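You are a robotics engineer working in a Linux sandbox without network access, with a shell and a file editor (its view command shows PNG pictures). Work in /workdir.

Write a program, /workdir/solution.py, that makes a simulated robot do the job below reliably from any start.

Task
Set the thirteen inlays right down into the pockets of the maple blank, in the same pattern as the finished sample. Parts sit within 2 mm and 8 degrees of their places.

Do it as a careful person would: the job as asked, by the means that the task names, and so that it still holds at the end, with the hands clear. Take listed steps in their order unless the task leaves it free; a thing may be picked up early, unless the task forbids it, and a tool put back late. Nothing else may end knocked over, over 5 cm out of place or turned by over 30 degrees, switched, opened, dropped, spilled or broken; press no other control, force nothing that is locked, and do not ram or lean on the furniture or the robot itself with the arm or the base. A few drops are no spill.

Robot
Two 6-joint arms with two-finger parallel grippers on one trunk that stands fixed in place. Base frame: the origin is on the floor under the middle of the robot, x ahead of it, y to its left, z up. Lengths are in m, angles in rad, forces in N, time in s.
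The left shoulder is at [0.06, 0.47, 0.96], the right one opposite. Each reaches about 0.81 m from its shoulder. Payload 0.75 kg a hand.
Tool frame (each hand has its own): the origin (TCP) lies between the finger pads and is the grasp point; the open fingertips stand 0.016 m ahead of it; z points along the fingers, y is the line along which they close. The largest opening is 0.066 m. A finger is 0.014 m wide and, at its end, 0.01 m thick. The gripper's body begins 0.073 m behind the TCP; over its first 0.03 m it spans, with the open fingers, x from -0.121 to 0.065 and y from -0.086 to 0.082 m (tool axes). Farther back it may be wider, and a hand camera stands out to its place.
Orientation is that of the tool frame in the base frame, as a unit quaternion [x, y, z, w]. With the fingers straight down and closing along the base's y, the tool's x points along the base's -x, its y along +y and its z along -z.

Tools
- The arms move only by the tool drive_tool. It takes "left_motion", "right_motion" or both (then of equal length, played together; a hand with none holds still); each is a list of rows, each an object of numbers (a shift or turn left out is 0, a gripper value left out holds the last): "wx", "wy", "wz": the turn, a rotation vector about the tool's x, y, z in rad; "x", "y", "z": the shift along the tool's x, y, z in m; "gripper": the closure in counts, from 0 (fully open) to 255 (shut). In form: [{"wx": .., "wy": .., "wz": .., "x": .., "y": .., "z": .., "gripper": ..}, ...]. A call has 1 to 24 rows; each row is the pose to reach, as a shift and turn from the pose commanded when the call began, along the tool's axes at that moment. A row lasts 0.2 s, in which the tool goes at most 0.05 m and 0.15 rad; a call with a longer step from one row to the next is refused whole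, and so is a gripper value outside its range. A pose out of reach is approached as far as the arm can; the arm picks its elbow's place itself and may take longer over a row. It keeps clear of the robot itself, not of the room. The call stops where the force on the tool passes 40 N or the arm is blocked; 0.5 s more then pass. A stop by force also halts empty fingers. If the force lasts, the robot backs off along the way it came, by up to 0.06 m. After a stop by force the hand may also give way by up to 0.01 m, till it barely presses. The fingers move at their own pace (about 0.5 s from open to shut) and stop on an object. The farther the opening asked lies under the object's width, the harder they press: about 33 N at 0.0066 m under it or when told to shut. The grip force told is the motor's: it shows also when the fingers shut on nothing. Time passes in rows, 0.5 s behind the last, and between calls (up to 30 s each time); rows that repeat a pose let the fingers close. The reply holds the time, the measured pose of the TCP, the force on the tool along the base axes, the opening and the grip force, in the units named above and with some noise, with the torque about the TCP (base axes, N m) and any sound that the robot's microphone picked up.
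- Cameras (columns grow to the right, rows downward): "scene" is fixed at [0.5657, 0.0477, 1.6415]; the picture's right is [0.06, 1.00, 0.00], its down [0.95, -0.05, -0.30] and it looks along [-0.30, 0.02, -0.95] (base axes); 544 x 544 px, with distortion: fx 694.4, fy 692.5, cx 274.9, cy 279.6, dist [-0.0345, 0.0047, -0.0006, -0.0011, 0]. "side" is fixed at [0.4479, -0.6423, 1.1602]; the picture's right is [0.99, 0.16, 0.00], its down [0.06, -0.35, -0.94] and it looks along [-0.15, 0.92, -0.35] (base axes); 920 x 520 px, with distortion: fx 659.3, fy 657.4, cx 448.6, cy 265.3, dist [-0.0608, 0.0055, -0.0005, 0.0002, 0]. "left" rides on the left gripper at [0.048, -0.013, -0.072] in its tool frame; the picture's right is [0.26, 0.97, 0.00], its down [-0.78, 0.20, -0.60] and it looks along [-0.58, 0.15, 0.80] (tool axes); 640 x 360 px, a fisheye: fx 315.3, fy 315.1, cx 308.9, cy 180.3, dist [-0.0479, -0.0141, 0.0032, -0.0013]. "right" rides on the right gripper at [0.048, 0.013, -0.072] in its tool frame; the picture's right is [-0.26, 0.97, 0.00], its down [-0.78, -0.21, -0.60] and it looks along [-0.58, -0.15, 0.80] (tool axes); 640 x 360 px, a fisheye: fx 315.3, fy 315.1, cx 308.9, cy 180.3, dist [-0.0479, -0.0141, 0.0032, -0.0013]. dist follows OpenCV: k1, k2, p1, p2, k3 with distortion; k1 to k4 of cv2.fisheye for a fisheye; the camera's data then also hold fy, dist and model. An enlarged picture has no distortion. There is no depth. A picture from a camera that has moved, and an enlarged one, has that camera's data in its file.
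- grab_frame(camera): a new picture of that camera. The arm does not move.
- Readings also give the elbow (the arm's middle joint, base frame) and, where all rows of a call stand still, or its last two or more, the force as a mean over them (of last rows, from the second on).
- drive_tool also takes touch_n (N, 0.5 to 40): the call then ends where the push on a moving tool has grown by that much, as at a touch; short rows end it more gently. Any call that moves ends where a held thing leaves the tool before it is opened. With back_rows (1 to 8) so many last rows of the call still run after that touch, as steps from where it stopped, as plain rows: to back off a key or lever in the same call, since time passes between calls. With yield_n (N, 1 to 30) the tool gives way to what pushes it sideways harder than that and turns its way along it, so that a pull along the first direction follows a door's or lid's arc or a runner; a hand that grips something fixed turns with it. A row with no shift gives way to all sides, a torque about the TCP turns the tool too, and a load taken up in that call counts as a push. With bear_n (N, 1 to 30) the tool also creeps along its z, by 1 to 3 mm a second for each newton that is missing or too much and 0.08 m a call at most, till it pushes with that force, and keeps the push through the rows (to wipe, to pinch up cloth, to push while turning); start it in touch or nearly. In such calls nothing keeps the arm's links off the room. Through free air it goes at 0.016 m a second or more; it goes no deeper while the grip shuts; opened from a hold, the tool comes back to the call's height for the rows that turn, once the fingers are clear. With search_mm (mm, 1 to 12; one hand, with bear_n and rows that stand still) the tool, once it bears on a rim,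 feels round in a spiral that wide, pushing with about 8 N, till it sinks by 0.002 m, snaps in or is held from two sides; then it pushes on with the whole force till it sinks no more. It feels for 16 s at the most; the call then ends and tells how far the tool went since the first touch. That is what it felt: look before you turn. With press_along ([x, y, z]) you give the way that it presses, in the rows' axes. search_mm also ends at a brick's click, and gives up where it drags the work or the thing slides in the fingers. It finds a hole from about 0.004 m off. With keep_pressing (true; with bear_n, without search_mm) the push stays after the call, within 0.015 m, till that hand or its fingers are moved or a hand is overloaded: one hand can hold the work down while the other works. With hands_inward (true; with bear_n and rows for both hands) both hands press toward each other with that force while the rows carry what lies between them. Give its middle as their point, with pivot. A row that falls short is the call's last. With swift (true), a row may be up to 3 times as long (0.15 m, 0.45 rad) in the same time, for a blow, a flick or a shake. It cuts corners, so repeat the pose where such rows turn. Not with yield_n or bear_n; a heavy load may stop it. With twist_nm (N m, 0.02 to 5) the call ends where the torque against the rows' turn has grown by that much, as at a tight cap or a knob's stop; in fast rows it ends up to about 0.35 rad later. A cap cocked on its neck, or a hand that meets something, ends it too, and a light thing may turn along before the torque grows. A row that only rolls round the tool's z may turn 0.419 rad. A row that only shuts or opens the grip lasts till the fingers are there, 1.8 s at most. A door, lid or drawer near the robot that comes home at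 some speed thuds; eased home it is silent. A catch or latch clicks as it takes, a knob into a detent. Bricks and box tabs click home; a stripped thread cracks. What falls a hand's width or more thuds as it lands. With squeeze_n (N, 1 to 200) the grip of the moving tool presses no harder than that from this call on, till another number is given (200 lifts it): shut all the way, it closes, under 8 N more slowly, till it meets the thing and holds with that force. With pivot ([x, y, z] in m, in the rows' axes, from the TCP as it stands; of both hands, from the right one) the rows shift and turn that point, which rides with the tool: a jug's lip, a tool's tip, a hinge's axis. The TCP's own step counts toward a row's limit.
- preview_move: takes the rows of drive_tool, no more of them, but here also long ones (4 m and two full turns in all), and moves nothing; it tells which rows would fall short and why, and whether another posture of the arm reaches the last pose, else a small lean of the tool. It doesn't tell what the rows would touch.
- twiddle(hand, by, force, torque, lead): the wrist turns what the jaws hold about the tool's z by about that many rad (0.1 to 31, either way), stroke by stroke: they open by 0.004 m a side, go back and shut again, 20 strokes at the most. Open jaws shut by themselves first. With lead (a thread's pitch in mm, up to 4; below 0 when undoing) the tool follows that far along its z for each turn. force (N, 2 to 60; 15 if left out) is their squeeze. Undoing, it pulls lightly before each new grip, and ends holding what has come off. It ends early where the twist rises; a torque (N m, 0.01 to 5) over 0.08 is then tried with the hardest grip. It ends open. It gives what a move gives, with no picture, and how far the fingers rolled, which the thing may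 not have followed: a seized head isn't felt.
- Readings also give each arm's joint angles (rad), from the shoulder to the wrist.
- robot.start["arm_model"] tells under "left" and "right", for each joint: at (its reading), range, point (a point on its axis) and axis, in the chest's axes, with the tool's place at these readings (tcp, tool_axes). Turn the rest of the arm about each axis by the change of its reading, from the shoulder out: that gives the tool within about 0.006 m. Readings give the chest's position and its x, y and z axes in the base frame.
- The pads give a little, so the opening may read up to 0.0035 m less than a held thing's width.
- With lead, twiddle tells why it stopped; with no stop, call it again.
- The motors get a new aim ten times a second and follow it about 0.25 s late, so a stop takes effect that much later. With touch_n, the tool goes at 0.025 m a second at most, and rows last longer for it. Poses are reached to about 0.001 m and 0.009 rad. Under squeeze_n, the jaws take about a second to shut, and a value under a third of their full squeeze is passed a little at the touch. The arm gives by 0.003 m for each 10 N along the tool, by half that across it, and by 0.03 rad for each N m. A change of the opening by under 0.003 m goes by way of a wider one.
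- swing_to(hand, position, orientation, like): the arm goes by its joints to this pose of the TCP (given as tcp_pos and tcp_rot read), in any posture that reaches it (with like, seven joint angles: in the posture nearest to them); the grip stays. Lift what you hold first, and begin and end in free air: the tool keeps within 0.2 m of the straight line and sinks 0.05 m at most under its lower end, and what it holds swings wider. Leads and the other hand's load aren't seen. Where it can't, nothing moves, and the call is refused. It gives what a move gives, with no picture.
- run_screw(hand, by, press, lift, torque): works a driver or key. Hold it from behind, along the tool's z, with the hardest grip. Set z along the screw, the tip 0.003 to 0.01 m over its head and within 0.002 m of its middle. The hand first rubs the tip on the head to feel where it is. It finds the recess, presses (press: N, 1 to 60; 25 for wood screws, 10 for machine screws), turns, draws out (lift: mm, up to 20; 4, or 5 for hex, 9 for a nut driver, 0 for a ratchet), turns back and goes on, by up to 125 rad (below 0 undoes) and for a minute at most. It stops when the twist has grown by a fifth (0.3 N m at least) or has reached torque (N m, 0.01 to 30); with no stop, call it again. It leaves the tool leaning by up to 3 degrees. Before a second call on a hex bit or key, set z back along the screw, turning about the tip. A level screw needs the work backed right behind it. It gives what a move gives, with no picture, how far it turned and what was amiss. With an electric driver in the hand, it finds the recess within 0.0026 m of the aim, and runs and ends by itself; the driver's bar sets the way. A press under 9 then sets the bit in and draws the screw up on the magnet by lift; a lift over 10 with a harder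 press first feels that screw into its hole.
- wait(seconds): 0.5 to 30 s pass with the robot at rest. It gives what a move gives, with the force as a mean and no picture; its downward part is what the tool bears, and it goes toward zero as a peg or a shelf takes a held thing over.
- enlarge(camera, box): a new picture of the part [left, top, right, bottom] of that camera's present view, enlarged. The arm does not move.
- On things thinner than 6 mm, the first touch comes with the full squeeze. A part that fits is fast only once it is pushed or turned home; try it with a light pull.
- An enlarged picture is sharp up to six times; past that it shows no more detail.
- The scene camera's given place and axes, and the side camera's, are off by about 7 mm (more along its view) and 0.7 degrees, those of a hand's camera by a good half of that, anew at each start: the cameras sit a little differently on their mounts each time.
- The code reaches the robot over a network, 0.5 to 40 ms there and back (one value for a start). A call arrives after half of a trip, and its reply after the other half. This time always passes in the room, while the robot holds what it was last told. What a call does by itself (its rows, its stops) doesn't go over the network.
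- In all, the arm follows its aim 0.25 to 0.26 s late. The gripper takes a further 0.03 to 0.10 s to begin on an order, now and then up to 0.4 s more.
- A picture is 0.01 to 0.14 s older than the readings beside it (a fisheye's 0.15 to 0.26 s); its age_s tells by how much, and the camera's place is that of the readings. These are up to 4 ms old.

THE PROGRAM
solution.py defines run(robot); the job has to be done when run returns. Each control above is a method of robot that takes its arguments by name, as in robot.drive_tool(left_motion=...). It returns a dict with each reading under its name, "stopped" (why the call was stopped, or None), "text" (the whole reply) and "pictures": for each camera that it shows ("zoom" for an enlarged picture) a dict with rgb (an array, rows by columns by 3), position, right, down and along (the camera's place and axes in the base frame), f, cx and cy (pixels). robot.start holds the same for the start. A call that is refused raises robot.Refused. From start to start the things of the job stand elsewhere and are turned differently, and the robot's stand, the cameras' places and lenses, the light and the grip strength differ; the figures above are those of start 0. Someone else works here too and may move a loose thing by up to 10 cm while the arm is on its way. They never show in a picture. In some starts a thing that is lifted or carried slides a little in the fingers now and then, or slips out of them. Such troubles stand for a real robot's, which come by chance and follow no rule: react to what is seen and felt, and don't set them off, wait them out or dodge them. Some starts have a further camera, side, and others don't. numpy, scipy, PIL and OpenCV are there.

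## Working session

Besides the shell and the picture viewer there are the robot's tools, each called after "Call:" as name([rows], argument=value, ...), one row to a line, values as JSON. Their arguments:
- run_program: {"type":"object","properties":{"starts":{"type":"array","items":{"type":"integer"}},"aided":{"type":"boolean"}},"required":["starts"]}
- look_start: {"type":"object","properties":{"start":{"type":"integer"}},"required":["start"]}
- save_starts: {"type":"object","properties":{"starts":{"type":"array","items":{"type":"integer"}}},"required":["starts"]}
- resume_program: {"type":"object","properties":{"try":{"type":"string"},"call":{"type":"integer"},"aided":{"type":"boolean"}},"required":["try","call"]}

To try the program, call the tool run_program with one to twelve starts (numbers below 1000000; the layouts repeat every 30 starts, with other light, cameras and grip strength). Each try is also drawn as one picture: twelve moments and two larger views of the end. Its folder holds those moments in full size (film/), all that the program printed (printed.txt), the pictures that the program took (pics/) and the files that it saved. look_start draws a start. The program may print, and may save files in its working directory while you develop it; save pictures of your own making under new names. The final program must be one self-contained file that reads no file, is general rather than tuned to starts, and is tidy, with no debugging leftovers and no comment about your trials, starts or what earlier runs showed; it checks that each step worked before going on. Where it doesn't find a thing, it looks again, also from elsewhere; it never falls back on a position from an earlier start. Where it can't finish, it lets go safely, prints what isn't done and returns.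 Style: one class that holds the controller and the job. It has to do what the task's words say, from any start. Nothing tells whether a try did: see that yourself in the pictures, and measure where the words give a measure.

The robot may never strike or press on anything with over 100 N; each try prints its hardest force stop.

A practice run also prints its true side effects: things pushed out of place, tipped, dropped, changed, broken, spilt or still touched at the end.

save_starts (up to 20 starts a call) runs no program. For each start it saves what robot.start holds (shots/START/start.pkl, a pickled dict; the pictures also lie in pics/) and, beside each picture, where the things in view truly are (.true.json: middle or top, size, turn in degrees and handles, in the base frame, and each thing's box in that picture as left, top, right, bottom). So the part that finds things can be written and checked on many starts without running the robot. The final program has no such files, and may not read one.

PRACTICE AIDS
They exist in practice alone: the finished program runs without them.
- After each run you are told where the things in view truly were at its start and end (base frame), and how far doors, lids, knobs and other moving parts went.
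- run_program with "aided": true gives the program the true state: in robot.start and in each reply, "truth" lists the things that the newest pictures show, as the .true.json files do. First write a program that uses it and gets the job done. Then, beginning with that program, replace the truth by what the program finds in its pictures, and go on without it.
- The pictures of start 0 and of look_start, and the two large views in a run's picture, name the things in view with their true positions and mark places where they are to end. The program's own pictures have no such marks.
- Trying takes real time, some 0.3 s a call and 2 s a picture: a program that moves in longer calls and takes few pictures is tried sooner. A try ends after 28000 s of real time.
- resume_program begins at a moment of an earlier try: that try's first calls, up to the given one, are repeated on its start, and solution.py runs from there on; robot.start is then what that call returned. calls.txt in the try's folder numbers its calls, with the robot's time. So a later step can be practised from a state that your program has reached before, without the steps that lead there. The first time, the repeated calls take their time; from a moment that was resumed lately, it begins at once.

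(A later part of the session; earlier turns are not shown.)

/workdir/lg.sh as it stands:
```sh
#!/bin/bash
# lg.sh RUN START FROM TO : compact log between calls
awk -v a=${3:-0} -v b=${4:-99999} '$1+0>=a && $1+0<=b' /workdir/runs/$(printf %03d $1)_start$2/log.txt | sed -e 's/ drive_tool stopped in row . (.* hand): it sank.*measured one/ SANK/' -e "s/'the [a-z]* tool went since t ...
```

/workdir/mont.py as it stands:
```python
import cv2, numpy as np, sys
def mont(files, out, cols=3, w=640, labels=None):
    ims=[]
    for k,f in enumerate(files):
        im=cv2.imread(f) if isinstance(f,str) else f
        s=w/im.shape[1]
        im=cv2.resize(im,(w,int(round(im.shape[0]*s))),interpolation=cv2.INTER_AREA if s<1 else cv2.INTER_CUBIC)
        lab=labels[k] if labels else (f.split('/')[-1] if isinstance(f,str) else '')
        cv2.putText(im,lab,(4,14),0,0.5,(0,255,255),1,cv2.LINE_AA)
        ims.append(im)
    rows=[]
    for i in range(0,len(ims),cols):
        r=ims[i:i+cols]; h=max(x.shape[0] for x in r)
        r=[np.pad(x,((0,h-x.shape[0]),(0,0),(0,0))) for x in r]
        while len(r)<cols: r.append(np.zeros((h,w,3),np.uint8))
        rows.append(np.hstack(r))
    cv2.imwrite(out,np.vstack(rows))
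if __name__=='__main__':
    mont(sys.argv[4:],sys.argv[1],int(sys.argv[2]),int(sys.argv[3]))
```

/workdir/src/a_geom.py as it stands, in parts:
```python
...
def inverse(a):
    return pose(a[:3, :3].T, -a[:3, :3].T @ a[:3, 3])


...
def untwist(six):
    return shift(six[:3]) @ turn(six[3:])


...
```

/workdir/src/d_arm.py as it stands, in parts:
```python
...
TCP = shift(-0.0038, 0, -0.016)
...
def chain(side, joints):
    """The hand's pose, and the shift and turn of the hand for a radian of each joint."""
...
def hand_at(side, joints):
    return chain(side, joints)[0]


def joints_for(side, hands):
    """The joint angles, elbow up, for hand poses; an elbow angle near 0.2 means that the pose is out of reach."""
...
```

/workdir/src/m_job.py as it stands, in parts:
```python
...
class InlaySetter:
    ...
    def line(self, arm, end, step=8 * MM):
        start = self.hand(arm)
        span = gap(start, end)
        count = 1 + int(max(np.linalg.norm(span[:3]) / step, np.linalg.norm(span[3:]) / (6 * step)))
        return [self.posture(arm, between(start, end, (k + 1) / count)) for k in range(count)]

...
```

```bash
cd /workdir && ./lg.sh 15 12 0 400 | head -230
```

```text
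 5 9 fingertips left True 0.91 [0.1 2.1 -0.5 |-0.1 0.1 0.2]
 7 13 blank pic 2 8 True s0.90 n759 [-1.5 -8.2 1.0 |2.2 -3.5 -1.3]
 9 17 blank pic 3 8 True s0.89 n350 [0.5 -0.3 0.9 |-0.3 -0.4 -0.6]
 11 21 blank pic 4 11 True s0.88 n775 [1.0 1.7 -0.8 |0.9 -0.0 0.3]
 13 27 blank pic 5 11 True s0.87 n314 [-0.0 -0.7 0.2 |0.5 -0.1 0.2]
 15 32 blank pic 6 8 True s0.89 n376 [-0.8 -2.4 1.5 |-0.2 -0.3 -0.4]
 15 32 calibrated left [ 1.0388 -0.2799 -0.1114 -4.5238 1.8762 0.6647] blank [ 0.544 0.0292 -0.0087]
 19 40 fingertips right True 0.94 [-3.4 -4.5 2.8 |0.0 0.1 0.1]
 21 43 blank pic 8 3 True s0.92 n639 [13.8 4.5 0.7 |-3.1 -2.4 2.6]
 23 47 blank pic 9 3 True s0.89 n331 [0.1 -0.9 -0.7 |-1.1 0.5 -0.7]
 25 51 blank pic 10 1 True s0.91 n747 [0.9 -0.7 0.8 |-0.3 -0.2 -0.0]
 27 57 blank pic 11 1 True s0.90 n323 [0.7 1.4 1.4 |0.3 -0.4 0.3]
 29 61 blank pic 12 3 True s0.89 n363 [-1.4 1.7 0.9 |0.0 -0.0 0.3]
 29 61 calibrated right [-1.2669 -0.0814 -0.3548 4.4435 -0.1648 -0.7853] blank [0.5527 0.039 0.0116]
 37 64 overview pic 13
 37 64 sample 13 ????????????? None
 39 71 sample 14 rbtpbrtrbpt?? [0.643 0.0148 0.0116]
 43 80 sample 15 rbtpbrtrbptbr [0.645 0.0148 0.0116]
 43 80 found pic 13 teal lozenge (380.2 69.6 746.5) t0 y61 s0.77
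 43 80 found pic 13 red arrow (487.0 238.2 746.5) t0 y-60 s0.91
 43 80 found pic 13 black bar (437.4 200.8 753.5) t0 y-148 s0.97
 43 80 found pic 13 purple diamond (428.3 140.2 753.5) t0 y-173 s0.92
 43 80 found pic 13 red arrow (473.1 115.2 753.5) t0 y170 s0.97
 43 80 found pic 13 teal bar (474.2 12.3 753.5) t0 y-98 s0.82
 43 80 found pic 13 teal bar (474.9 -39.0 753.5) t0 y94 s0.77
 43 80 found pic 13 purple diamond (431.4 -65.1 753.5) t0 y11 s0.95
 43 80 found pic 13 black dot (443.8 91.1 753.5) t0 y170 s0.93
 43 80 found pic 13 red dot (473.8 63.8 753.5) t0 y170 s0.92
 43 80 found pic 13 black dot (422.8 -6.0 747.8) t17 y-110 s0.74
 43 80 found pic 13 black dot (340.4 -39.5 746.5) t0 y148 s0.75
 43 80 plan 2 teal bar (474.9 -39.0 753.5) t0 y94 s0.77 cost 0.5 right w8 slant 24>24 roll -0 seat
 47 95 found pic 16 teal bar (473.8 -38.8 753.5) t0 y-87 s0.84
 47 95 plan 2 teal bar (473.8 -38.8 753.5) t0 y-87 s0.84 cost 0.4 right w8 slant 24>24 roll -0 seat
 49 99 track pic 17 s0.88 c1.00 n75 [1.0 -0.0 -0.0 |0.0 -0.2 0.0] z 753.5
 55 107 track pic 18 s0.78 c0.84 n75 [-0.2 1.0 0.0 |-0.0 0.1 -0.0] z 753.5
 56 109 fingers 0.0 -> 6.6 hand (474.9 -36.4 755.8)
 61 126 held pic 19 True s0.78 c0.18 n68 first [-0.5 -0.1 -0.1 |0.3 0.2 -0.6] o6.6
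 61 126 blank pic 19 2 True s0.91 n176 [0.9 -0.9 -0.0 |-0.6 -1.3 -0.2]
 61 126 off (-3.0 -1.2 14.2) tilt 0.9
 64 130 held pic 20 True s0.79 c0.19 n67 first [0.0 -0.0 0.0 |0.0 -0.0 0.2] o6.6
 64 130 blank pic 20 2 True s0.93 n110 [-0.2 0.8 0.4 |0.0 -0.8 0.1]
 64 130 off (-0.1 0.0 8.3) tilt 0.3
 67 133 blank pic 21 2 True s0.93 n114 [0.8 0.4 0.5 |-0.1 -1.0 -0.0]
 67 133 off (0.5 0.6 -0.0) tilt 0.3
 68 134 fingers 16.0 -> 15.9 hand (556.4 -56.2 791.9)
 71 136 blank pic 22 2 True s0.92 n147 [0.5 0.2 1.0 |-0.5 -0.2 -0.2]
 71 136 SITS 2 pic 22 s0.71 c0.99 n45 [0.0 0.0 -0.5 |-0.3 0.1 -0.4]
 71 136 plan 4 black bar (437.4 200.8 753.5) t0 y-148 s0.97 cost 2.9 left w8 slant 12>12 roll 0 rest (442.7 32.7 753.5) t0
 76 153 found pic 23 black bar (436.8 203.0 753.5) t0 y-148 s0.92
 76 153 plan 4 black bar (436.8 203.0 753.5) t0 y-148 s0.92 cost 2.9 left w8 slant 12>12 roll 0 rest (442.7 32.7 753.5) t0
 79 165 track pic 24 s0.85 c1.00 n78 [-0.1 -1.1 0.1 |0.0 0.0 0.1] z 753.6
 82 169 track pic 25 s0.88 c1.00 n79 [0.4 0.2 0.1 |0.0 0.0 0.1] z 753.7
 83 170 fingers 0.0 -> 6.7 hand (434.5 201.6 751.8)
 88 184 held pic 26 True s0.82 c1.00 n79 first [0.2 0.2 -0.3 |-0.2 0.5 -0.5] o6.7
 91 188 fingers 16.0 -> 16.0 hand (444.9 34.8 749.3)
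 95 200 found pic 27 teal bar (471.1 12.1 753.5) t0 y80 s0.91
 95 200 found pic 27 black bar (439.7 32.8 753.5) t0 y-159 s0.90
 95 200 plan 4 black bar (439.7 32.8 753.5) t0 y-159 s0.90 cost 1.7 right w8 slant 42>42 roll -0 seat
 101 217 track pic 28 s0.86 c1.00 n78 [3.5 3.6 0.0 |-0.1 -0.1 -0.7] z 753.6
 104 221 track pic 29 s0.92 c1.00 n78 [-0.1 -0.4 0.0 |-0.1 -0.1 -0.1] z 753.6
 105 222 fingers 0.0 -> 7.0 hand (446.4 39.0 755.6)
 108 226 held pic 30 True s0.79 c1.00 n78 first [0.5 -0.1 0.3 |0.6 -0.4 0.6] o7.0
 108 226 blank pic 30 4 True s0.96 n50 [0.4 0.6 -0.6 |-0.1 0.3 -0.0]
 108 226 off (-0.1 -3.5 14.9) tilt 0.7
 111 230 held pic 31 True s0.76 c1.00 n78 first [0.0 0.0 0.1 |-0.1 0.4 -0.4] o7.0
 111 230 blank pic 31 4 True s0.96 n60 [1.4 -0.3 1.4 |-0.3 -0.2 -0.3]
 111 230 off (-0.2 0.0 5.9) tilt 0.5
 113 248 ! drive_tool None [[-0.0023, -0.0002, -0.0001]']
 115 249 blank pic 32 4 True s0.95 n60 [-1.3 0.1 0.5 |-0.1 -0.1 -0.4]
 115 249 off (-0.1 0.2 3.4) tilt 2.8
 117 251 held pic 33 True s0.77 c1.00 n78 first [-0.0 -0.0 -0.1 |0.2 -0.3 0.7] o7.0
 117 251 blank pic 33 4 True s0.93 n125 [-0.5 -0.1 0.4 |0.2 -0.6 0.0]
 117 251 off (-8.6 11.0 16.2) tilt 2.4
 123 259 held pic 34 True s0.79 c1.00 n78 first [0.0 0.1 0.1 |-0.2 0.4 -0.6] o7.0
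 123 259 blank pic 34 4 True s0.96 n56 [0.8 -0.3 -0.7 |-0.2 0.2 -0.2]
 123 259 off (-0.4 -0.9 6.3) tilt 0.8
 125 278 ! drive_tool None [[-0.0016, -0.0004, -0.0002]']
 127 278 blank pic 35 4 True s0.94 n63 [-1.6 0.6 -0.2 |-0.2 -0.0 -0.3]
 127 278 off (-0.3 -0.1 3.0) tilt 1.6
 129 280 held pic 36 True s0.74 c1.00 n73 first [-0.1 0.1 -0.2 |-0.1 -0.4 0.1] o7.0
 129 280 blank pic 36 4 True s0.95 n45 [0.1 -1.5 1.0 |0.0 0.4 -0.1]
 129 280 off (2.8 -7.5 8.9) tilt 0.1
 135 288 held pic 37 True s0.79 c1.00 n78 first [-0.0 -0.1 0.0 |0.2 0.0 -0.1] o7.0
 135 288 blank pic 37 4 True s0.96 n54 [-0.6 -0.2 -0.4 |0.3 0.3 -0.0]
 135 288 off (-0.3 1.8 10.2) tilt 0.3
 138 292 held pic 38 True s0.77 c1.00 n78 first [0.2 0.0 -0.0 |0.1 -0.1 0.2] o7.0
 138 292 blank pic 38 4 True s0.96 n62 [0.3 -0.0 0.6 |0.0 0.3 -0.0]
 138 292 off (0.4 -0.4 6.8) tilt 0.4
 140 310 ! drive_tool None [[-0.0027, -0.0023, -0.0009]']
 142 311 blank pic 39 4 True s0.95 n60 [-1.2 -1.5 -0.4 |-0.4 -0.1 -0.5]
 142 311 off (-0.4 -0.2 3.5) tilt 3.4
 144 312 held pic 40 True s0.80 c1.00 n78 first [-0.2 -0.1 0.0 |0.0 -0.0 0.7] o7.0
 144 312 blank pic 40 4 False s0.92 n18 
 144 312 blank pic 40 4 False s0.92 n19 
 144 312 MISHAP the blank is not where it was
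 147 318 held pic 41 True s0.91 c1.00 n62 SLID(0.69) [0.1 -0.5 4.0 |0.5 20.3 0.3] o7.0
 150 323 fingers 16.0 -> 15.9 hand (462.4 -28.2 759.1)
 159 328 overview pic 42
 159 328 found pic 42 teal lozenge (380.2 69.7 746.5) t0 y61 s0.76
 159 328 found pic 42 red arrow (473.0 115.2 753.5) t0 y170 s0.97
 159 328 found pic 42 red arrow (487.0 238.1 746.5) t0 y-60 s0.91
 159 328 found pic 42 purple diamond (428.3 140.2 753.5) t0 y-173 s0.92
 159 328 found pic 42 purple diamond (431.4 -65.1 753.5) t0 y11 s0.94
 159 328 found pic 42 teal bar (474.1 12.1 753.5) t0 y-98 s0.78
 159 328 found pic 42 black dot (443.8 91.1 753.5) t0 y170 s0.94
 159 328 found pic 42 red dot (473.7 63.7 753.5) t0 y170 s0.91
 159 328 found pic 42 black bar (455.9 -27.7 750.9) t90 y-0 s0.62
 159 328 found pic 42 black dot (341.8 81.5 746.5) t0 y143 s0.81
 159 328 found pic 42 black dot (422.8 -5.9 747.9) t17 y-112 s0.73
 159 328 found pic 42 black dot (340.4 -39.5 746.5) t0 y148 s0.75
 159 328 plan 8 black bar (455.9 -27.7 750.9) t90 y-0 s0.62 cost 2.9 left w22 slant 36>36 roll 0 rest (442.7 32.7 754.2) t18
 162 340 found pic 43 black bar (455.2 -30.8 753.5) t0 y1 s0.97
 164 345 found pic 44 black bar (456.0 -32.1 753.5) t0 y-179 s0.98
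 164 345 plan 8 black bar (456.0 -32.1 753.5) t0 y-179 s0.98 cost 0.7 left w22 slant 30>30 roll 0 seat
 167 356 track pic 45 s0.96 c1.00 n75 [0.3 0.4 -0.1 |0.1 0.0 0.2] z 753.4
 170 359 track pic 46 s0.83 c1.00 n71 [-0.4 -0.4 -0.0 |0.0 -0.0 -0.3] z 753.4
 171 360 fingers 0.0 -> 20.8 hand (455.5 -35.0 754.6)
 174 365 held pic 47 True s0.79 c0.96 n71 first [-0.3 0.0 0.1 |0.0 0.0 0.4] o20.8
 174 365 blank pic 47 8 True s0.84 n337 [-1.6 -3.7 2.0 |0.2 -1.1 -0.3]
 174 365 off (3.1 1.5 17.2) tilt 0.0
 176 366 held pic 48 True s0.94 c0.96 n68 first [0.2 0.0 0.1 |-0.1 0.1 -0.7] o20.8
 176 366 blank pic 48 8 True s0.84 n360 [-0.0 -0.4 0.4 |0.1 -0.5 -0.0]
 176 366 off (0.2 -0.8 8.5) tilt 0.7
 179 369 blank pic 49 8 True s0.83 n328 [0.7 -0.1 -0.2 |-0.1 -0.4 0.1]
 179 369 off (0.6 -0.1 1.7) tilt 0.9
 180 370 fingers 30.0 -> 30.0 hand (551.8 79.5 793.2)
 183 373 blank pic 50 8 True s0.84 n331 [-0.5 0.0 1.5 |0.1 -0.4 -0.1]
 183 373 SITS 8 pic 50 s0.94 c0.97 n64 [0.2 0.1 0.5 |-0.9 1.0 -0.1]
 183 373 plan 10 teal bar (474.1 12.1 753.5) t0 y-98 s0.78 cost 0.3 left w8 slant 24>24 roll 0 seat
 185 377 found pic 51 teal bar (475.5 12.5 753.5) t0 y-99 s0.93
 185 377 plan 10 teal bar (475.5 12.5 753.5) t0 y-99 s0.93 cost 0.3 left w8 slant 24>24 roll -0 seat
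 187 380 track pic 52 s0.96 c0.99 n75 [0.4 0.5 -0.0 |-0.0 -0.1 -0.0] z 753.5
 193 388 track pic 53 s0.94 c0.81 n75 [-0.1 -0.6 -0.0 |-0.0 -0.1 -0.0] z 753.5
 194 390 fingers 0.0 -> 6.9 hand (477.8 10.1 756.0)
 200 409 held pic 54 True s0.81 c0.55 n54 SLID(0.61) [2.5 -1.3 -4.5 |-2.9 -24.9 0.4] o6.8
 200 409 blank pic 54 10 True s0.93 n139 [0.8 0.8 1.1 |-0.3 -1.8 -0.2]
 200 409 off (-1.5 1.9 23.6) tilt 25.5
 200 409 MISHAP the teal bar sits badly in the fingers
 205 428 held pic 55 True s0.93 c0.89 n54 SLID(0.64) [0.3 1.0 3.3 |-1.1 13.4 -2.6] o6.8
 209 435 fingers 16.0 -> 15.7 hand (462.7 -3.1 754.4)
 218 440 overview pic 56
 218 440 found pic 56 teal lozenge (380.2 69.7 746.5) t0 y61 s0.76
 218 440 found pic 56 red arrow (473.0 115.5 753.5) t0 y170 s0.96
 218 440 found pic 56 red arrow (487.0 238.1 746.5) t0 y-60 s0.91
 218 440 found pic 56 purple diamond (428.4 140.4 753.5) t0 y-173 s0.93
 218 440 found pic 56 purple diamond (431.4 -64.9 753.5) t0 y11 s0.95
 218 440 found pic 56 teal bar (462.8 -6.6 753.5) t0 y-96 s0.75
 218 440 found pic 56 black dot (443.9 91.3 753.5) t0 y170 s0.94
 218 440 found pic 56 red dot (473.8 64.0 753.5) t0 y170 s0.92
 218 440 found pic 56 black dot (340.4 -39.5 746.5) t0 y149 s0.74
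 218 440 found pic 56 black dot (422.8 -5.8 747.8) t16 y-111 s0.72
 218 440 plan 3 purple diamond (431.4 -64.9 753.5) t0 y11 s0.95 cost 0.5 right w15 slant 24>24 roll -0 seat
 221 451 found pic 57 purple diamond (431.0 -63.4 753.5) t0 y-169 s0.98
 221 451 plan 3 purple diamond (431.0 -63.4 753.5) t0 y-169 s0.98 cost 0.3 right w15 slant 24>24 roll -0 seat
 223 455 track pic 58 s0.94 c1.00 n90 [0.3 -0.9 0.1 |-0.0 -0.1 -0.4] z 753.6
 227 461 track pic 59 s0.90 c1.00 n89 [0.6 1.1 0.2 |-0.0 -0.1 0.0] z 753.8
 228 462 fingers 0.0 -> 14.2 hand (430.7 -62.5 753.9)
 231 467 held pic 60 True s0.84 c1.00 n89 first [0.5 -0.1 -0.2 |0.2 -0.1 -0.0] o14.2
 231 467 blank pic 60 3 True s0.91 n144 [-2.2 -1.6 1.0 |-0.7 0.6 -0.7]
 231 467 off (1.4 3.1 15.7) tilt 0.4
 237 475 held pic 61 True s0.79 c1.00 n89 first [-0.0 0.0 -0.0 |-0.2 0.1 -0.2] o14.2
 237 475 blank pic 61 3 True s0.90 n105 [-0.1 -1.1 0.2 |-0.0 0.3 -0.3]
 237 475 off (-0.4 1.3 7.9) tilt 0.2
 239 489 ! SANK [[0.0005, -0.0018, -0.0049]']
 241 490 blank pic 62 3 True s0.90 n112 [-0.2 0.6 0.8 |-0.0 0.1 0.1]
 241 490 off (0.6 1.2 -0.6) tilt 0.2
 242 491 fingers 23.1 -> 23.0 hand (552.1 -30.4 789.6)
 245 494 blank pic 63 3 True s0.92 n150 [-0.2 -0.1 -0.4 |-0.1 -0.3 0.1]
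 245 494 SITS 3 pic 63 s0.99 c1.00 n61 [-0.1 0.1 0.1 |0.1 -0.7 0.3]
 245 494 plan 9 purple diamond (428.4 140.4 753.5) t0 y-173 s0.93 cost 0.2 left w15 slant 12>12 roll 0 seat
 250 505 found pic 64 purple diamond (427.7 142.2 753.5) t0 y7 s0.88
 250 505 plan 9 purple diamond (427.7 142.2 753.5) t0 y7 s0.88 cost 0.1 left w15 slant 12>12 roll -0 seat
 252 509 track pic 65 s0.84 c1.00 n90 [-0.2 0.4 0.0 |0.1 -0.1 0.6] z 753.5
 255 513 track pic 66 s0.87 c0.95 n90 [-0.5 0.2 -0.1 |-0.0 0.0 -0.2] z 753.5
 256 514 fingers 0.0 -> 14.0 hand (427.5 144.0 753.3)
 259 519 held pic 67 True s0.75 c0.54 n90 first [-0.5 0.1 -0.3 |-0.2 -0.0 -0.4] o14.0
 259 519 blank pic 67 9 True s0.84 n187 [-0.5 -0.5 0.2 |1.5 1.0 0.5]
 259 519 off (2.3 -2.4 17.5) tilt 1.0
 261 521 held pic 68 True s0.77 c0.58 n87 first [0.0 -0.1 0.0 |0.1 0.3 -0.2] o14.0
 261 521 blank pic 68 9 True s0.85 n177 [-0.9 0.8 -0.6 |0.2 0.6 -0.0]
 261 521 off (-0.4 -0.1 7.0) tilt 0.3
 264 523 blank pic 69 9 True s0.84 n150 [0.2 -0.9 1.3 |-0.1 0.2 -0.1]
 264 523 off (0.3 -0.0 0.1) tilt 0.2
 265 524 fingers 23.1 -> 23.3 hand (549.7 108.4 789.1)
 268 527 blank pic 70 9 True s0.83 n217 [-0.3 -0.0 0.7 |-0.1 0.2 -0.2]
 268 527 SITS 9 pic 70 s0.97 c1.00 n46 [0.1 0.1 -0.3 |-0.3 -0.6 -0.1]
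 268 527 plan 1 black dot (340.4 -39.5 746.5) t0 y149 s0.74 cost 0.5 right w12 slant 24>24 roll 0 seat
 275 542 MISHAP the black dot is not where it was seen
 284 547 overview pic 73
 284 547 found pic 73 teal lozenge (380.2 69.6 746.5) t0 y61 s0.76
 284 547 found pic 73 red arrow (473.0 115.4 753.5) t0 y170 s0.97
 284 547 found pic 73 red arrow (487.0 238.1 746.5) t0 y-60 s0.91
 284 547 found pic 73 teal bar (462.7 -6.6 753.5) t0 y-98 s0.75
 284 547 found pic 73 black dot (443.9 91.3 753.5) t0 y170 s0.94
 284 547 found pic 73 red dot (473.8 63.9 753.5) t0 y80 s0.92
 284 547 found pic 73 black dot (341.7 81.5 746.5) t0 y144 s0.80
 284 547 found pic 73 black dot (340.4 -39.4 746.5) t0 y147 s0.75
 284 547 found pic 73 black dot (422.9 -5.9 747.8) t16 y-110 s0.73
 284 547 END cpu 49
```

```bash
cd /workdir && cat v.py && python3 v.py 15 12 31 32 40 53 54 55
```

```text
# v.py RUN START pics...  -> /tmp/m.png
import sys,cv2,numpy as np
from mont import mont
run,st=sys.argv[1:3]; a=sys.argv[3:]; crop=1.0; raw=False
if a[0].startswith('c'): crop=float(a[0][1:]); a=a[1:]
if a[0]=='raw': raw=True; a=a[1:]
ims=[]
for n in a:
    d=f'/workdir/runs/{int(run):03d}_start{st}'
    if raw:
        import pickle; im=cv2.imdecode(pickle.load(open(f'{d}/k{int(n):03d}.pkl','rb'))['rgb'],1)[:,:,::-1]; im=(255*(im/255.)**.7).astype(np.uint8)
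    else: im=cv2.imread(f'{d}/v{int(n):03d}.jpg')
    h,w=im.shape[:2]; m=int((1-crop)/2*h); k=int((1-crop)/2*w); ims.append(im[m:h-m,k:w-k].copy())
n=len(ims); cols=min(n,4) if n!=6 else 3
mont(ims,'/tmp/m.png',cols,{1:900,2:600,3:480}.get(cols,380),a)
```

View /tmp/m.png

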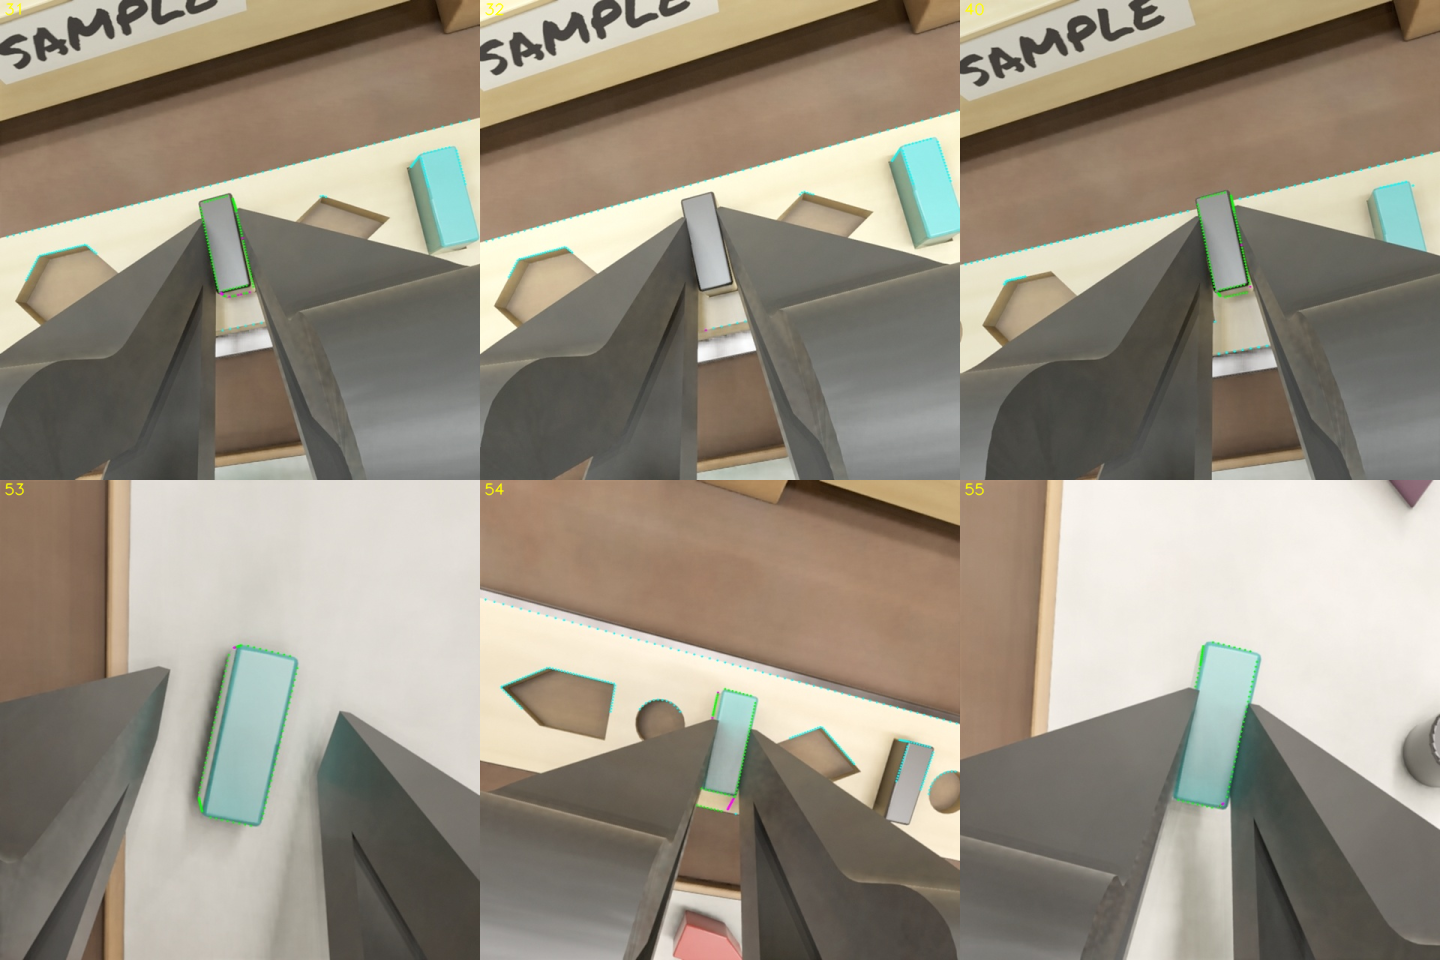

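```bash
cd /workdir && cat > t14.py <<'EOF'
import pickle,glob,numpy as np,sys
exec(open('src/a_geom.py').read()); exec(open('src/b_things.py').read()); exec(open('src/d_arm.py').read())
np.set_printoptions(precision=2,suppress=True,linewidth=220)
def load(f):
    out=[]; h=open(f,'rb')
    while True:
        try: out.append(pickle.load(h))
        except EOFError: return out
def tau(c):
    at,R=chain(c['side'],c['q']); tcp=(at@TCP)[:3,3]; F=np.array(c['F']); T=np.array(c['T'])+np.cross(tcp-at[:3,3],F)
    return R.T@np.r_[F,T]
if __name__=='__main__':
    C=load(sys.argv[1]); a,b=int(sys.argv[2]),int(sys.argv[3])
    for c in C:
        if not a<=c['n']<=b: continue
        e=np.zeros(6)
        if c['rows'] and c['cmd0'] is not None:
            r=c['rows'][-1]; end=hand_at(c['side'],c['cmd0'])@TCP@untwist(np.array([r.get(k,0) for k in('x','y','z','wx','wy','wz')]))@inverse(TCP)
            e=(joints_for(c['side'],end)-c['q'])*1000
        print(c['n'],c['side'][0],'%-22s'%'/'.join(c['who'][:2])[:22],'%2d'%len(c['rows'] or []),'hand',c['hand'][:3,3]*1000,'F',np.array(c['F']),'tau',tau(c),'cmd-q',e.round(0))
EOF
python3 t14.py runs/015_start12/calls.pkl 44 135
```

```text
44 l park/travel             0 hand [ 245.71  392.31 1006.96] F [ 1.4 -0.2  1. ] tau [ 0.09 -0.17 -0.66  0.08 -0.32 -0.03] cmd-q [0. 0. 0. 0. 0. 0.]
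45 r travel/view            24 hand [482.08 -40.87 936.08] F [-3.9 -3.7 -1. ] tau [ 0.13  0.68  1.46  0.04  1.1  -0.04] cmd-q [ -2. -18.   9.   2. -21.  -2.]
46 r travel/view             8 hand [474.48 -44.85 794.16] F [-0.8 -0.8  1.5] tau [-0.03 -0.74 -0.18  0.02  0.17  0.03] cmd-q [ -2. -14.  16.   4. -17.  -9.]
48 r travel/pick            16 hand [475.7  -36.23 774.75] F [0.4 0.7 1.7] tau [ 0.14 -1.1  -0.74  0.14 -0.15 -0.01] cmd-q [  5.  -8.  25.   7. -26. -16.]
50 r settle/pick             5 hand [474.45 -37.87 763.19] F [-0.3 -0.2  1. ] tau [ 0.02 -0.56 -0.24  0.05 -0.02  0.  ] cmd-q [ 5. -3. -4. -2.  1. -4.]
51 r settle/pick             5 hand [474.2  -37.52 755.91] F [-2.3 -2.9  1.2] tau [-0.2   0.1   0.91 -0.15  0.71  0.  ] cmd-q [  5.  -7.  -1.   4. -21.  -5.]
52 r settle/pick             5 hand [474.16 -36.71 754.15] F [-4.8 -3.3  0.7] tau [ 0.68  0.78  1.73 -0.01  1.16  0.  ] cmd-q [  3. -14.   8.   9. -25. -15.]
53 r settle/pick             5 hand [475.55 -35.27 754.78] F [-0.9 -0.7  1. ] tau [ 0.08 -0.32  0.11  0.    0.22  0.01] cmd-q [  3. -14.   8.   4. -16.  -6.]
54 r settle/pick             5 hand [475.11 -36.39 755.78] F [-2.8 -2.6  1. ] tau [ 0.06  0.17  0.95 -0.05  0.68  0.05] cmd-q [  5.  -9.   1.  -0. -16.  -3.]
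56 r set_fingers/pick        1 hand [474.86 -36.45 755.82] F [-2.9 -3.1  1.2] tau [-0.03  0.14  1.02 -0.12  0.77 -0.02] cmd-q [  4. -11.   6.   3. -23.  -5.]
57 r withdraw/pick           3 hand [475.31 -35.65 766.86] F [ 1.8  1.6 -1.7] tau [-0.09  0.52 -0.27 -0.04 -0.43 -0.02] cmd-q [  4. -38.   5.  -5. -12.   9.]
58 r travel/insert          24 hand [500.05 -43.64 834.76] F [-2.8 -2.   0.1] tau [0.24 0.32 0.9  0.07 0.64 0.06] cmd-q [  6. -13.   8.  -1. -25.  -2.]
59 r travel/insert          24 hand [530.08 -51.37 829.39] F [-3.8 -3.4  1. ] tau [-0.06 -0.    0.99  0.06  0.95  0.07] cmd-q [  6. -16.   9.  -5. -24.   2.]
60 r travel/insert          24 hand [553.39 -58.93 806.15] F [-3.6 -3.6  0. ] tau [-0.24  0.66  1.23  0.09  0.92 -0.  ] cmd-q [  7. -14.  11. -12. -21.  15.]
62 r settle/insert           5 hand [557.3  -54.16 804.17] F [-0.5 -0.3  0.8] tau [ 0.06 -0.42 -0.13 -0.01  0.07 -0.  ] cmd-q [ 3. -5. 16. -1. -8.  7.]
63 r settle/insert           5 hand [555.33 -56.31 800.58] F [-0.3  1.   0.6] tau [ 0.61 -0.38 -0.26  0.09 -0.09 -0.03] cmd-q [  4.  -5.   8.  -5. -11.   6.]
65 r insert/fill             6 hand [557.02 -56.54 793.17] F [-4.1 -3.7  4.8] tau [-0.06 -2.24 -0.29 -0.11  0.78 -0.01] cmd-q [  5.  -6.  17.  -2. -17.   7.]
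66 r insert/fill             2 hand [556.74 -56.08 792.22] F [-3.2 -3.  -0.3] tau [-0.1   0.85  1.2   0.11  0.82 -0.03] cmd-q [ -1. -23.  14.  -1. -22.   2.]
68 r set_fingers/let_go      1 hand [556.45 -56.15 791.9 ] F [-3.8 -3.5  0. ] tau [-0.12  0.77  1.29  0.17  0.95  0.01] cmd-q [ -1. -23.  14.  -1. -22.   2.]
69 r withdraw/let_go         4 hand [555.87 -56.89 801.68] F [-0.4 -0.1 -1.3] tau [0.08 0.83 0.49 0.16 0.09 0.05] cmd-q [ -0. -41.   3.   3. -13.  -2.]
70 r withdraw/check_pocket   3 hand [555.69 -56.53 810.74] F [-0.1  0.  -1.2] tau [0.01 0.72 0.38 0.11 0.03 0.05] cmd-q [  0. -47.  19.  -2. -25.   2.]
72 r park/travel             4 hand [555.97 -56.65 930.45] F [4.7 4.8 0.3] tau [ 0.38 -0.33 -1.39 -0.1  -1.29  0.01] cmd-q [  1. -36.  30.   2. -25.  -3.]
73 r park/travel             0 hand [ 248.95 -381.36 1007.19] F [1.7 0.4 1.1] tau [-0.04 -0.17 -0.78 -0.07 -0.39 -0.01] cmd-q [0. 0. 0. 0. 0. 0.]
74 l travel/view            24 hand [ 375.08  264.77 1006.74] F [-1.7  1.7 -0.3] tau [ 0.24  0.04  0.75  0.09  0.53 -0.06] cmd-q [-13. -14.  15.  -5. -33.  -3.]
75 l travel/view            20 hand [435.91 203.24 794.72] F [-0.1  0.   1.2] tau [ 0.   -0.49 -0.22 -0.01  0.06 -0.03] cmd-q [  0.  -8.  14.  -6. -16.   3.]
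77 l travel/pick            24 hand [434.57 202.68 834.2 ] F [-2.3  0.7  0.4] tau [-0.42  0.13  0.75 -0.04  0.53  0.06] cmd-q [  5. -13.   5.  -1. -20.  -4.]
78 l travel/pick            21 hand [436.08 202.88 770.65] F [ 0.7 -0.6  0.5] tau [-0.06 -0.35 -0.4   0.   -0.12  0.01] cmd-q [  4.  -9.  15.  -4. -20.   6.]
80 l settle/pick             5 hand [436.42 201.21 763.45] F [ 0.3 -0.3  1.7] tau [-0.02 -0.87 -0.54 -0.05 -0.05 -0.01] cmd-q [  3.  -8.  12.   1. -12.   2.]
81 l settle/pick             5 hand [436.62 201.13 753.82] F [ 1.  -0.4  0.8] tau [ 0.13 -0.58 -0.58  0.01 -0.2  -0.01] cmd-q [  3. -10.  15.   1. -13.   5.]
83 l set_fingers/pick        1 hand [434.53 201.58 751.77] F [-0.6 -0.1  2.5] tau [-0.18 -1.01 -0.31 -0.13  0.21 -0.03] cmd-q [  3. -15.  15.   3. -20.   2.]
84 l withdraw/pick           4 hand [430.55 203.55 760.1 ] F [ 0.8 -1.  -1.9] tau [-0.18  0.62 -0.07 -0.04 -0.3   0.02] cmd-q [  4. -42.  14.   2. -24.  -3.]
85 l travel/set_down        24 hand [435.07 117.22 831.19] F [-1.9  1.9  0. ] tau [ 0.05  0.32  0.85 -0.05  0.54 -0.03] cmd-q [ -0. -12.   2.   2. -12.   7.]
86 l travel/set_down        24 hand [444.36  30.74 772.19] F [-3.2  4.7  0.5] tau [ 0.32  0.65  1.45 -0.09  1.08 -0.02] cmd-q [ -5. -20.  10.  -1. -13.  -1.]
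87 l travel/set_down         3 hand [445.34  31.82 767.12] F [ 1.3 -0.8  1. ] tau [ 0.29 -0.81 -0.69  0.17 -0.26  0.  ] cmd-q [  5. -21.  28.   5. -20. -12.]
89 l settle/set_down         6 hand [444.32  33.04 756.35] F [ 0.  -0.6  1.5] tau [-0.2  -0.91 -0.54  0.02 -0.06 -0.  ] cmd-q [  5.  -8.  15.   6. -20.  -9.]
90 l set_down/fill           4 hand [444.29  33.43 751.3 ] F [-0.6 -1.   1.7] tau [-0.65 -1.03 -0.59 -0.07 -0.08  0.02] cmd-q [  5.  -7.  14.   5. -19.  -8.]
91 l set_fingers/let_go      1 hand [444.93  34.82 749.3 ] F [0.7 0.4 0. ] tau [0.46 0.02 0.01 0.1  0.03 0.01] cmd-q [  5. -11.  14.  -2. -19.  -1.]
92 l withdraw/let_go         4 hand [444.65  36.32 761.56] F [ 0.4 -1.2 -1.8] tau [-0.26  0.79  0.14 -0.17 -0.27 -0.02] cmd-q [  4. -35.  -4.  -1. -11.   9.]
93 l travel/view            24 hand [440.96  31.46 829.74] F [-2.5  3.7  0.3] tau [ 0.23  0.37  1.14 -0.04  0.91  0.03] cmd-q [ -3. -11.   9.   6. -22. -15.]
94 l travel/view            24 hand [437.11  26.77 793.44] F [-1.6  0.7  0.1] tau [-0.52  0.15  0.37 -0.17  0.24  0.04] cmd-q [  8.  -7.   8.   7. -11.  -4.]
96 l park/travel             5 hand [439.18  37.73 927.71] F [ 2.7 -3.7  0.1] tau [-0.19 -0.05 -0.99  0.09 -0.81  0.03] cmd-q [  6. -39.  24.  -4. -21.  -1.]
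97 l park/travel             0 hand [ 243.47  391.77 1003.74] F [ 1.6 -0.9  1. ] tau [-0.02 -0.16 -0.78  0.01 -0.42 -0.04] cmd-q [0. 0. 0. 0. 0. 0.]
98 r travel/pick            24 hand [ 323.51 -198.06 1002.88] F [-0.4 -1.7 -1.1] tau [-0.41  0.35  0.83  0.08  0.45  0.07] cmd-q [ -3.  -9.  12. -10. -30.  -2.]
99 r travel/pick            24 hand [444.15  46.48 890.58] F [-2.5 -3.3 -0.1] tau [0.06 0.27 1.06 0.18 0.48 0.01] cmd-q [-10.  -8.  11. -36. -17.  36.]
100 r travel/pick             7 hand [438.81  35.82 774.35] F [-1.7 -2.2  0.9] tau [ 0.09 -0.05  0.6   0.08  0.32 -0.04] cmd-q [ -0.  -3.  -0. -30. -19.  38.]
102 r settle/pick             6 hand [445.67  39.04 763.41] F [-1.5 -2.2  2.2] tau [-0.07 -0.88  0.08 -0.01  0.34  0.01] cmd-q [  1. -17.   6.   4. -17.  -7.]
103 r settle/pick             5 hand [446.6   38.4  755.97] F [-0.9 -3.6  1.2] tau [-0.85 -0.04  0.76  0.04  0.63 -0.02] cmd-q [  5. -12.   6. -13. -16.  13.]
105 r set_fingers/pick        1 hand [446.44  38.99 755.56] F [-1.6 -2.3  1.7] tau [-0.02 -0.53  0.29  0.03  0.32 -0.01] cmd-q [  3. -15.  11. -11. -23.  10.]
106 r withdraw/pick           4 hand [445.35  39.17 763.68] F [ 0.7  3.1 -2.4] tau [ 0.79  0.84 -0.23  0.1  -0.6   0.06] cmd-q [  4. -41.  18.  -7. -10.   4.]
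107 r travel/insert          13 hand [557.68  -9.53 805.73] F [-2.9 -3.8  0.1] tau [-0.5   0.61  1.07  0.11  0.87 -0.01] cmd-q [  7. -14.  10.  -3. -20.   9.]
109 r settle/insert           5 hand [559.11  -3.52 804.65] F [ 0.5 -0.9  1.1] tau [-0.66 -0.59 -0.23 -0.22  0.17 -0.06] cmd-q [  4. -10.  29.  -4. -18.   3.]
110 r settle/insert           5 hand [558.18  -6.49 798.47] F [1.3 1.3 0.3] tau [ 0.04 -0.42 -0.48 -0.17 -0.28 -0.06] cmd-q [ 6. -8.  7.  2. -7.  0.]
112 r insert/fill             5 hand [557.7   -5.35 794.6 ] F [-6.  -7.4  4.5] tau [-0.76 -1.5   0.59 -0.07  1.54 -0.01] cmd-q [  3.  -1.  -2.   2. -19.  -1.]
113 r feel_in/insert          4 hand [555.3   -6.06 793.89] F [-0.2 -0.3  7.1] tau [-0.09 -4.56 -2.43 -0.81 -0.   -0.01] cmd-q [-12.  -7. -10.  60. -34. -66.]
114 r insert/fill             2 hand [555.98  -5.75 795.33] F [-1.4 -3.6  3.7] tau [-1.14 -1.8  -0.41 -0.44  0.79 -0.03] cmd-q [  1. -14.   3.  -2. -12.   1.]
116 r withdraw/insert         4 hand [547.23   4.89 808.02] F [ 3.   5.  -2.7] tau [ 0.92  0.94 -0.38  0.11 -1.02  0.02] cmd-q [-14. -20. -20.  -6.  22. -14.]
118 r settle/insert           6 hand [554.22  -5.52 798.68] F [-1.7 -1.5  1.1] tau [ 0.08 -0.37  0.14  0.01  0.34 -0.02] cmd-q [  2.  -8.  10.  -5. -18.  -0.]
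119 r settle/insert           5 hand [554.5   -7.11 796.68] F [1.2 0.9 0.9] tau [-0.17 -0.78 -0.64 -0.19 -0.2   0.01] cmd-q [  4.  -6.  -1.  -1. -11.   1.]
120 r settle/insert           5 hand [555.44  -7.03 806.1 ] F [-0.3  1.   1.4] tau [ 0.59 -0.97 -0.62 -0.07 -0.18 -0.  ] cmd-q [  4.  12.  -9.   3. -13.  -5.]
121 r settle/insert           5 hand [557.11  -4.77 801.54] F [ 0.3 -0.2  0. ] tau [-0.27  0.04  0.04 -0.04  0.08 -0.01] cmd-q [  6.  -9.  21.  -9. -15.  12.]
122 r settle/insert           5 hand [556.45  -7.32 797.24] F [-1.8 -2.7  1.5] tau [-0.42 -0.49  0.22 -0.07  0.53 -0.04] cmd-q [  6. -15.  20.  -6. -22.  12.]
124 r insert/fill             5 hand [556.42  -6.14 794.72] F [-5.2 -7.   6.4] tau [-0.9  -2.89 -0.3  -0.38  1.36 -0.03] cmd-q [  3.  -2.  14.   1. -25.  11.]
125 r feel_in/insert          4 hand [554.22  -5.83 794.38] F [3.6 5.4 2.3] tau [ 0.85 -2.6  -2.5  -0.49 -1.24  0.09] cmd-q [  1.  27. -54.  34.  26. -37.]
126 r insert/fill             2 hand [554.4   -5.67 794.43] F [1.  4.8 4.1] tau [ 1.78 -3.34 -2.53 -0.44 -1.01 -0.01] cmd-q [ -0. -18.   8.  -2. -16.  -0.]
128 r withdraw/insert         4 hand [557.9  -14.07 800.88] F [ 4.2  5.3 -1.6] tau [ 0.6   0.11 -0.99 -0.08 -1.09  0.01] cmd-q [ 14. -41.   4. -12. -14.   3.]
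130 r settle/insert           6 hand [557.18  -9.62 799.95] F [-0.4 -2.   0.4] tau [-0.77 -0.03  0.25 -0.07  0.36  0.01] cmd-q [  9.  -1.  -4.   9.  -7. -16.]
131 r settle/insert           5 hand [556.57  -7.36 801.58] F [1.1 1.5 0.9] tau [ 0.19 -0.86 -0.76 -0.2  -0.33  0.  ] cmd-q [  6.  -8.  17.  -0. -21.   2.]
132 r settle/insert           5 hand [556.35  -6.69 800.2 ] F [0.7 0.8 0.7] tau [ 0.05 -0.54 -0.43 -0.14 -0.14 -0.04] cmd-q [  6. -10.  17.  -2. -17.   9.]
133 r settle/insert           5 hand [555.47  -8.27 797.25] F [1.8 2.3 0.8] tau [ 0.26 -0.89 -0.9  -0.16 -0.49 -0.02] cmd-q [  7.  -8.   5.  -2. -12.   9.]
134 r settle/insert           5 hand [554.26  -4.6  801.36] F [0.8 0.  0.5] tau [-0.37 -0.32 -0.22 -0.12 -0.01 -0.04] cmd-q [  0. -12.  24.   0. -26.   5.]
```

```bash
cd /workdir && cat > t15.py <<'EOF'
from t14 import *
import matplotlib
EOF
python3 -c "import matplotlib" 2>&1; cat > t15.py <<'EOF'
from t14 import *
X=[];Y=[];W=[]; still=[]
for f in glob.glob('runs/015*/calls.pkl'):
    C=load(f); last={}
    for c in C:
        p=last.get(c['side']); last[c['side']]=c
        if p is None: continue
        if c['name']=='enlarge':
            still.append(np.r_[(c['q']-p['q'])*1000,tau(c)-tau(p),np.array(c['F'])-p['F']]); continue
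        if not c['rows'] or 'feel_in' in c['who'][:1] or c['stopped']: continue
        r=c['rows'][-1]; end=hand_at(c['side'],c['cmd0'])@TCP@untwist(np.array([r.get(k,0) for k in('x','y','z','wx','wy','wz')]))@inverse(TCP)
        dc=joints_for(c['side'],end)-c['cmd0']
        if np.abs(dc).max()>0.12: continue
        X.append(tau(c)-tau(p)); Y.append((dc-(c['q']-p['q']))*1000); W.append(c['who'][0])
X=np.array(X);Y=np.array(Y); print(len(X)); still=np.array(still)
print('still sd',still.std(0),len(still)); print('still med',np.median(np.abs(still),0))
for j in range(6):
    x,y=X[:,j],Y[:,j]; k=(x@y)/(x@x); print(j,'sd x %.2f y %.1f'%(x.std(),y.std()),'slope %.1f mrad/Nm'%k,'res %.1f'%(y-k*x).std(),'corr %.2f'%np.corrcoef(x,y)[0,1])
K=np.linalg.lstsq(X,Y,rcond=None)[0]; print(K); print((Y-X@K).std(0))
im=np.full((800,1200,3),255,np.uint8)
for j in range(6):
    cx,cy=200+400*(j%3),200+400*(j//3)
    cv2.line(im,(cx-190,cy),(cx+190,cy),(0,0,0)); cv2.line(im,(cx,cy-190),(cx,cy+190),(0,0,0))
    for x,y in zip(X[:,j],Y[:,j]): cv2.circle(im,(int(cx+x/X[:,j].std()*50),int(cy-y*4)),2,(200,0,0),-1)
cv2.imwrite('/tmp/m.png',im)
EOF
python3 t15.py
```

```text
Traceback (most recent call last):
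  File "<string>", line 1, in <module>
    import matplotlib
ModuleNotFoundError: No module named 'matplotlib'
303
still sd nan 0
still med nan
0 sd x 0.52 y 2.6 slope -1.2 mrad/Nm res 2.6 corr -0.24
1 sd x 1.31 y 10.6 slope -4.6 mrad/Nm res 8.9 corr -0.55
2 sd x 0.88 y 7.6 slope -3.4 mrad/Nm res 7.0 corr -0.39
3 sd x 0.16 y 5.0 slope -5.9 mrad/Nm res 4.9 corr -0.19
4 sd x 0.56 y 7.0 slope -4.9 mrad/Nm res 6.4 corr -0.39
5 sd x 0.04 y 6.1 slope -29.5 mrad/Nm res 6.0 corr -0.17
[[ -1.88  -0.9   -1.77   0.94  -0.17  -0.68]
 [  0.61 -14.86   5.66   0.86  -5.1   -0.34]
 [ -1.33  20.88 -15.06  -2.79  12.02   1.1 ]
 [  4.14   1.55   5.88  -6.51  -3.44  -0.94]
 [  1.08 -16.71  13.08   1.93 -17.81   0.73]
 [ -6.84 -12.56 -28.6   -0.53  25.26 -28.37]]
[2.48 7.9  6.61 4.73 6.04 5.84]
numpy/_core/_methods.py:222: RuntimeWarning: Degrees of freedom <= 0 for slice
  ret = _var(a, axis=axis, dtype=dtype, out=out, ddof=ddof,
numpy/_core/_methods.py:180: RuntimeWarning: invalid value encountered in divide
  arrmean = um.true_divide(arrmean, div, out=arrmean,
numpy/_core/_methods.py:214: RuntimeWarning: invalid value encountered in scalar divide
  ret = ret.dtype.type(ret / rcount)
numpy/_core/fromnumeric.py:3860: RuntimeWarning: Mean of empty slice.
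  return _methods._mean(a, axis=axis, dtype=dtype,
numpy/_core/_methods.py:144: RuntimeWarning: invalid value encountered in scalar divide
  ret = ret.dtype.type(ret / rcount)
```

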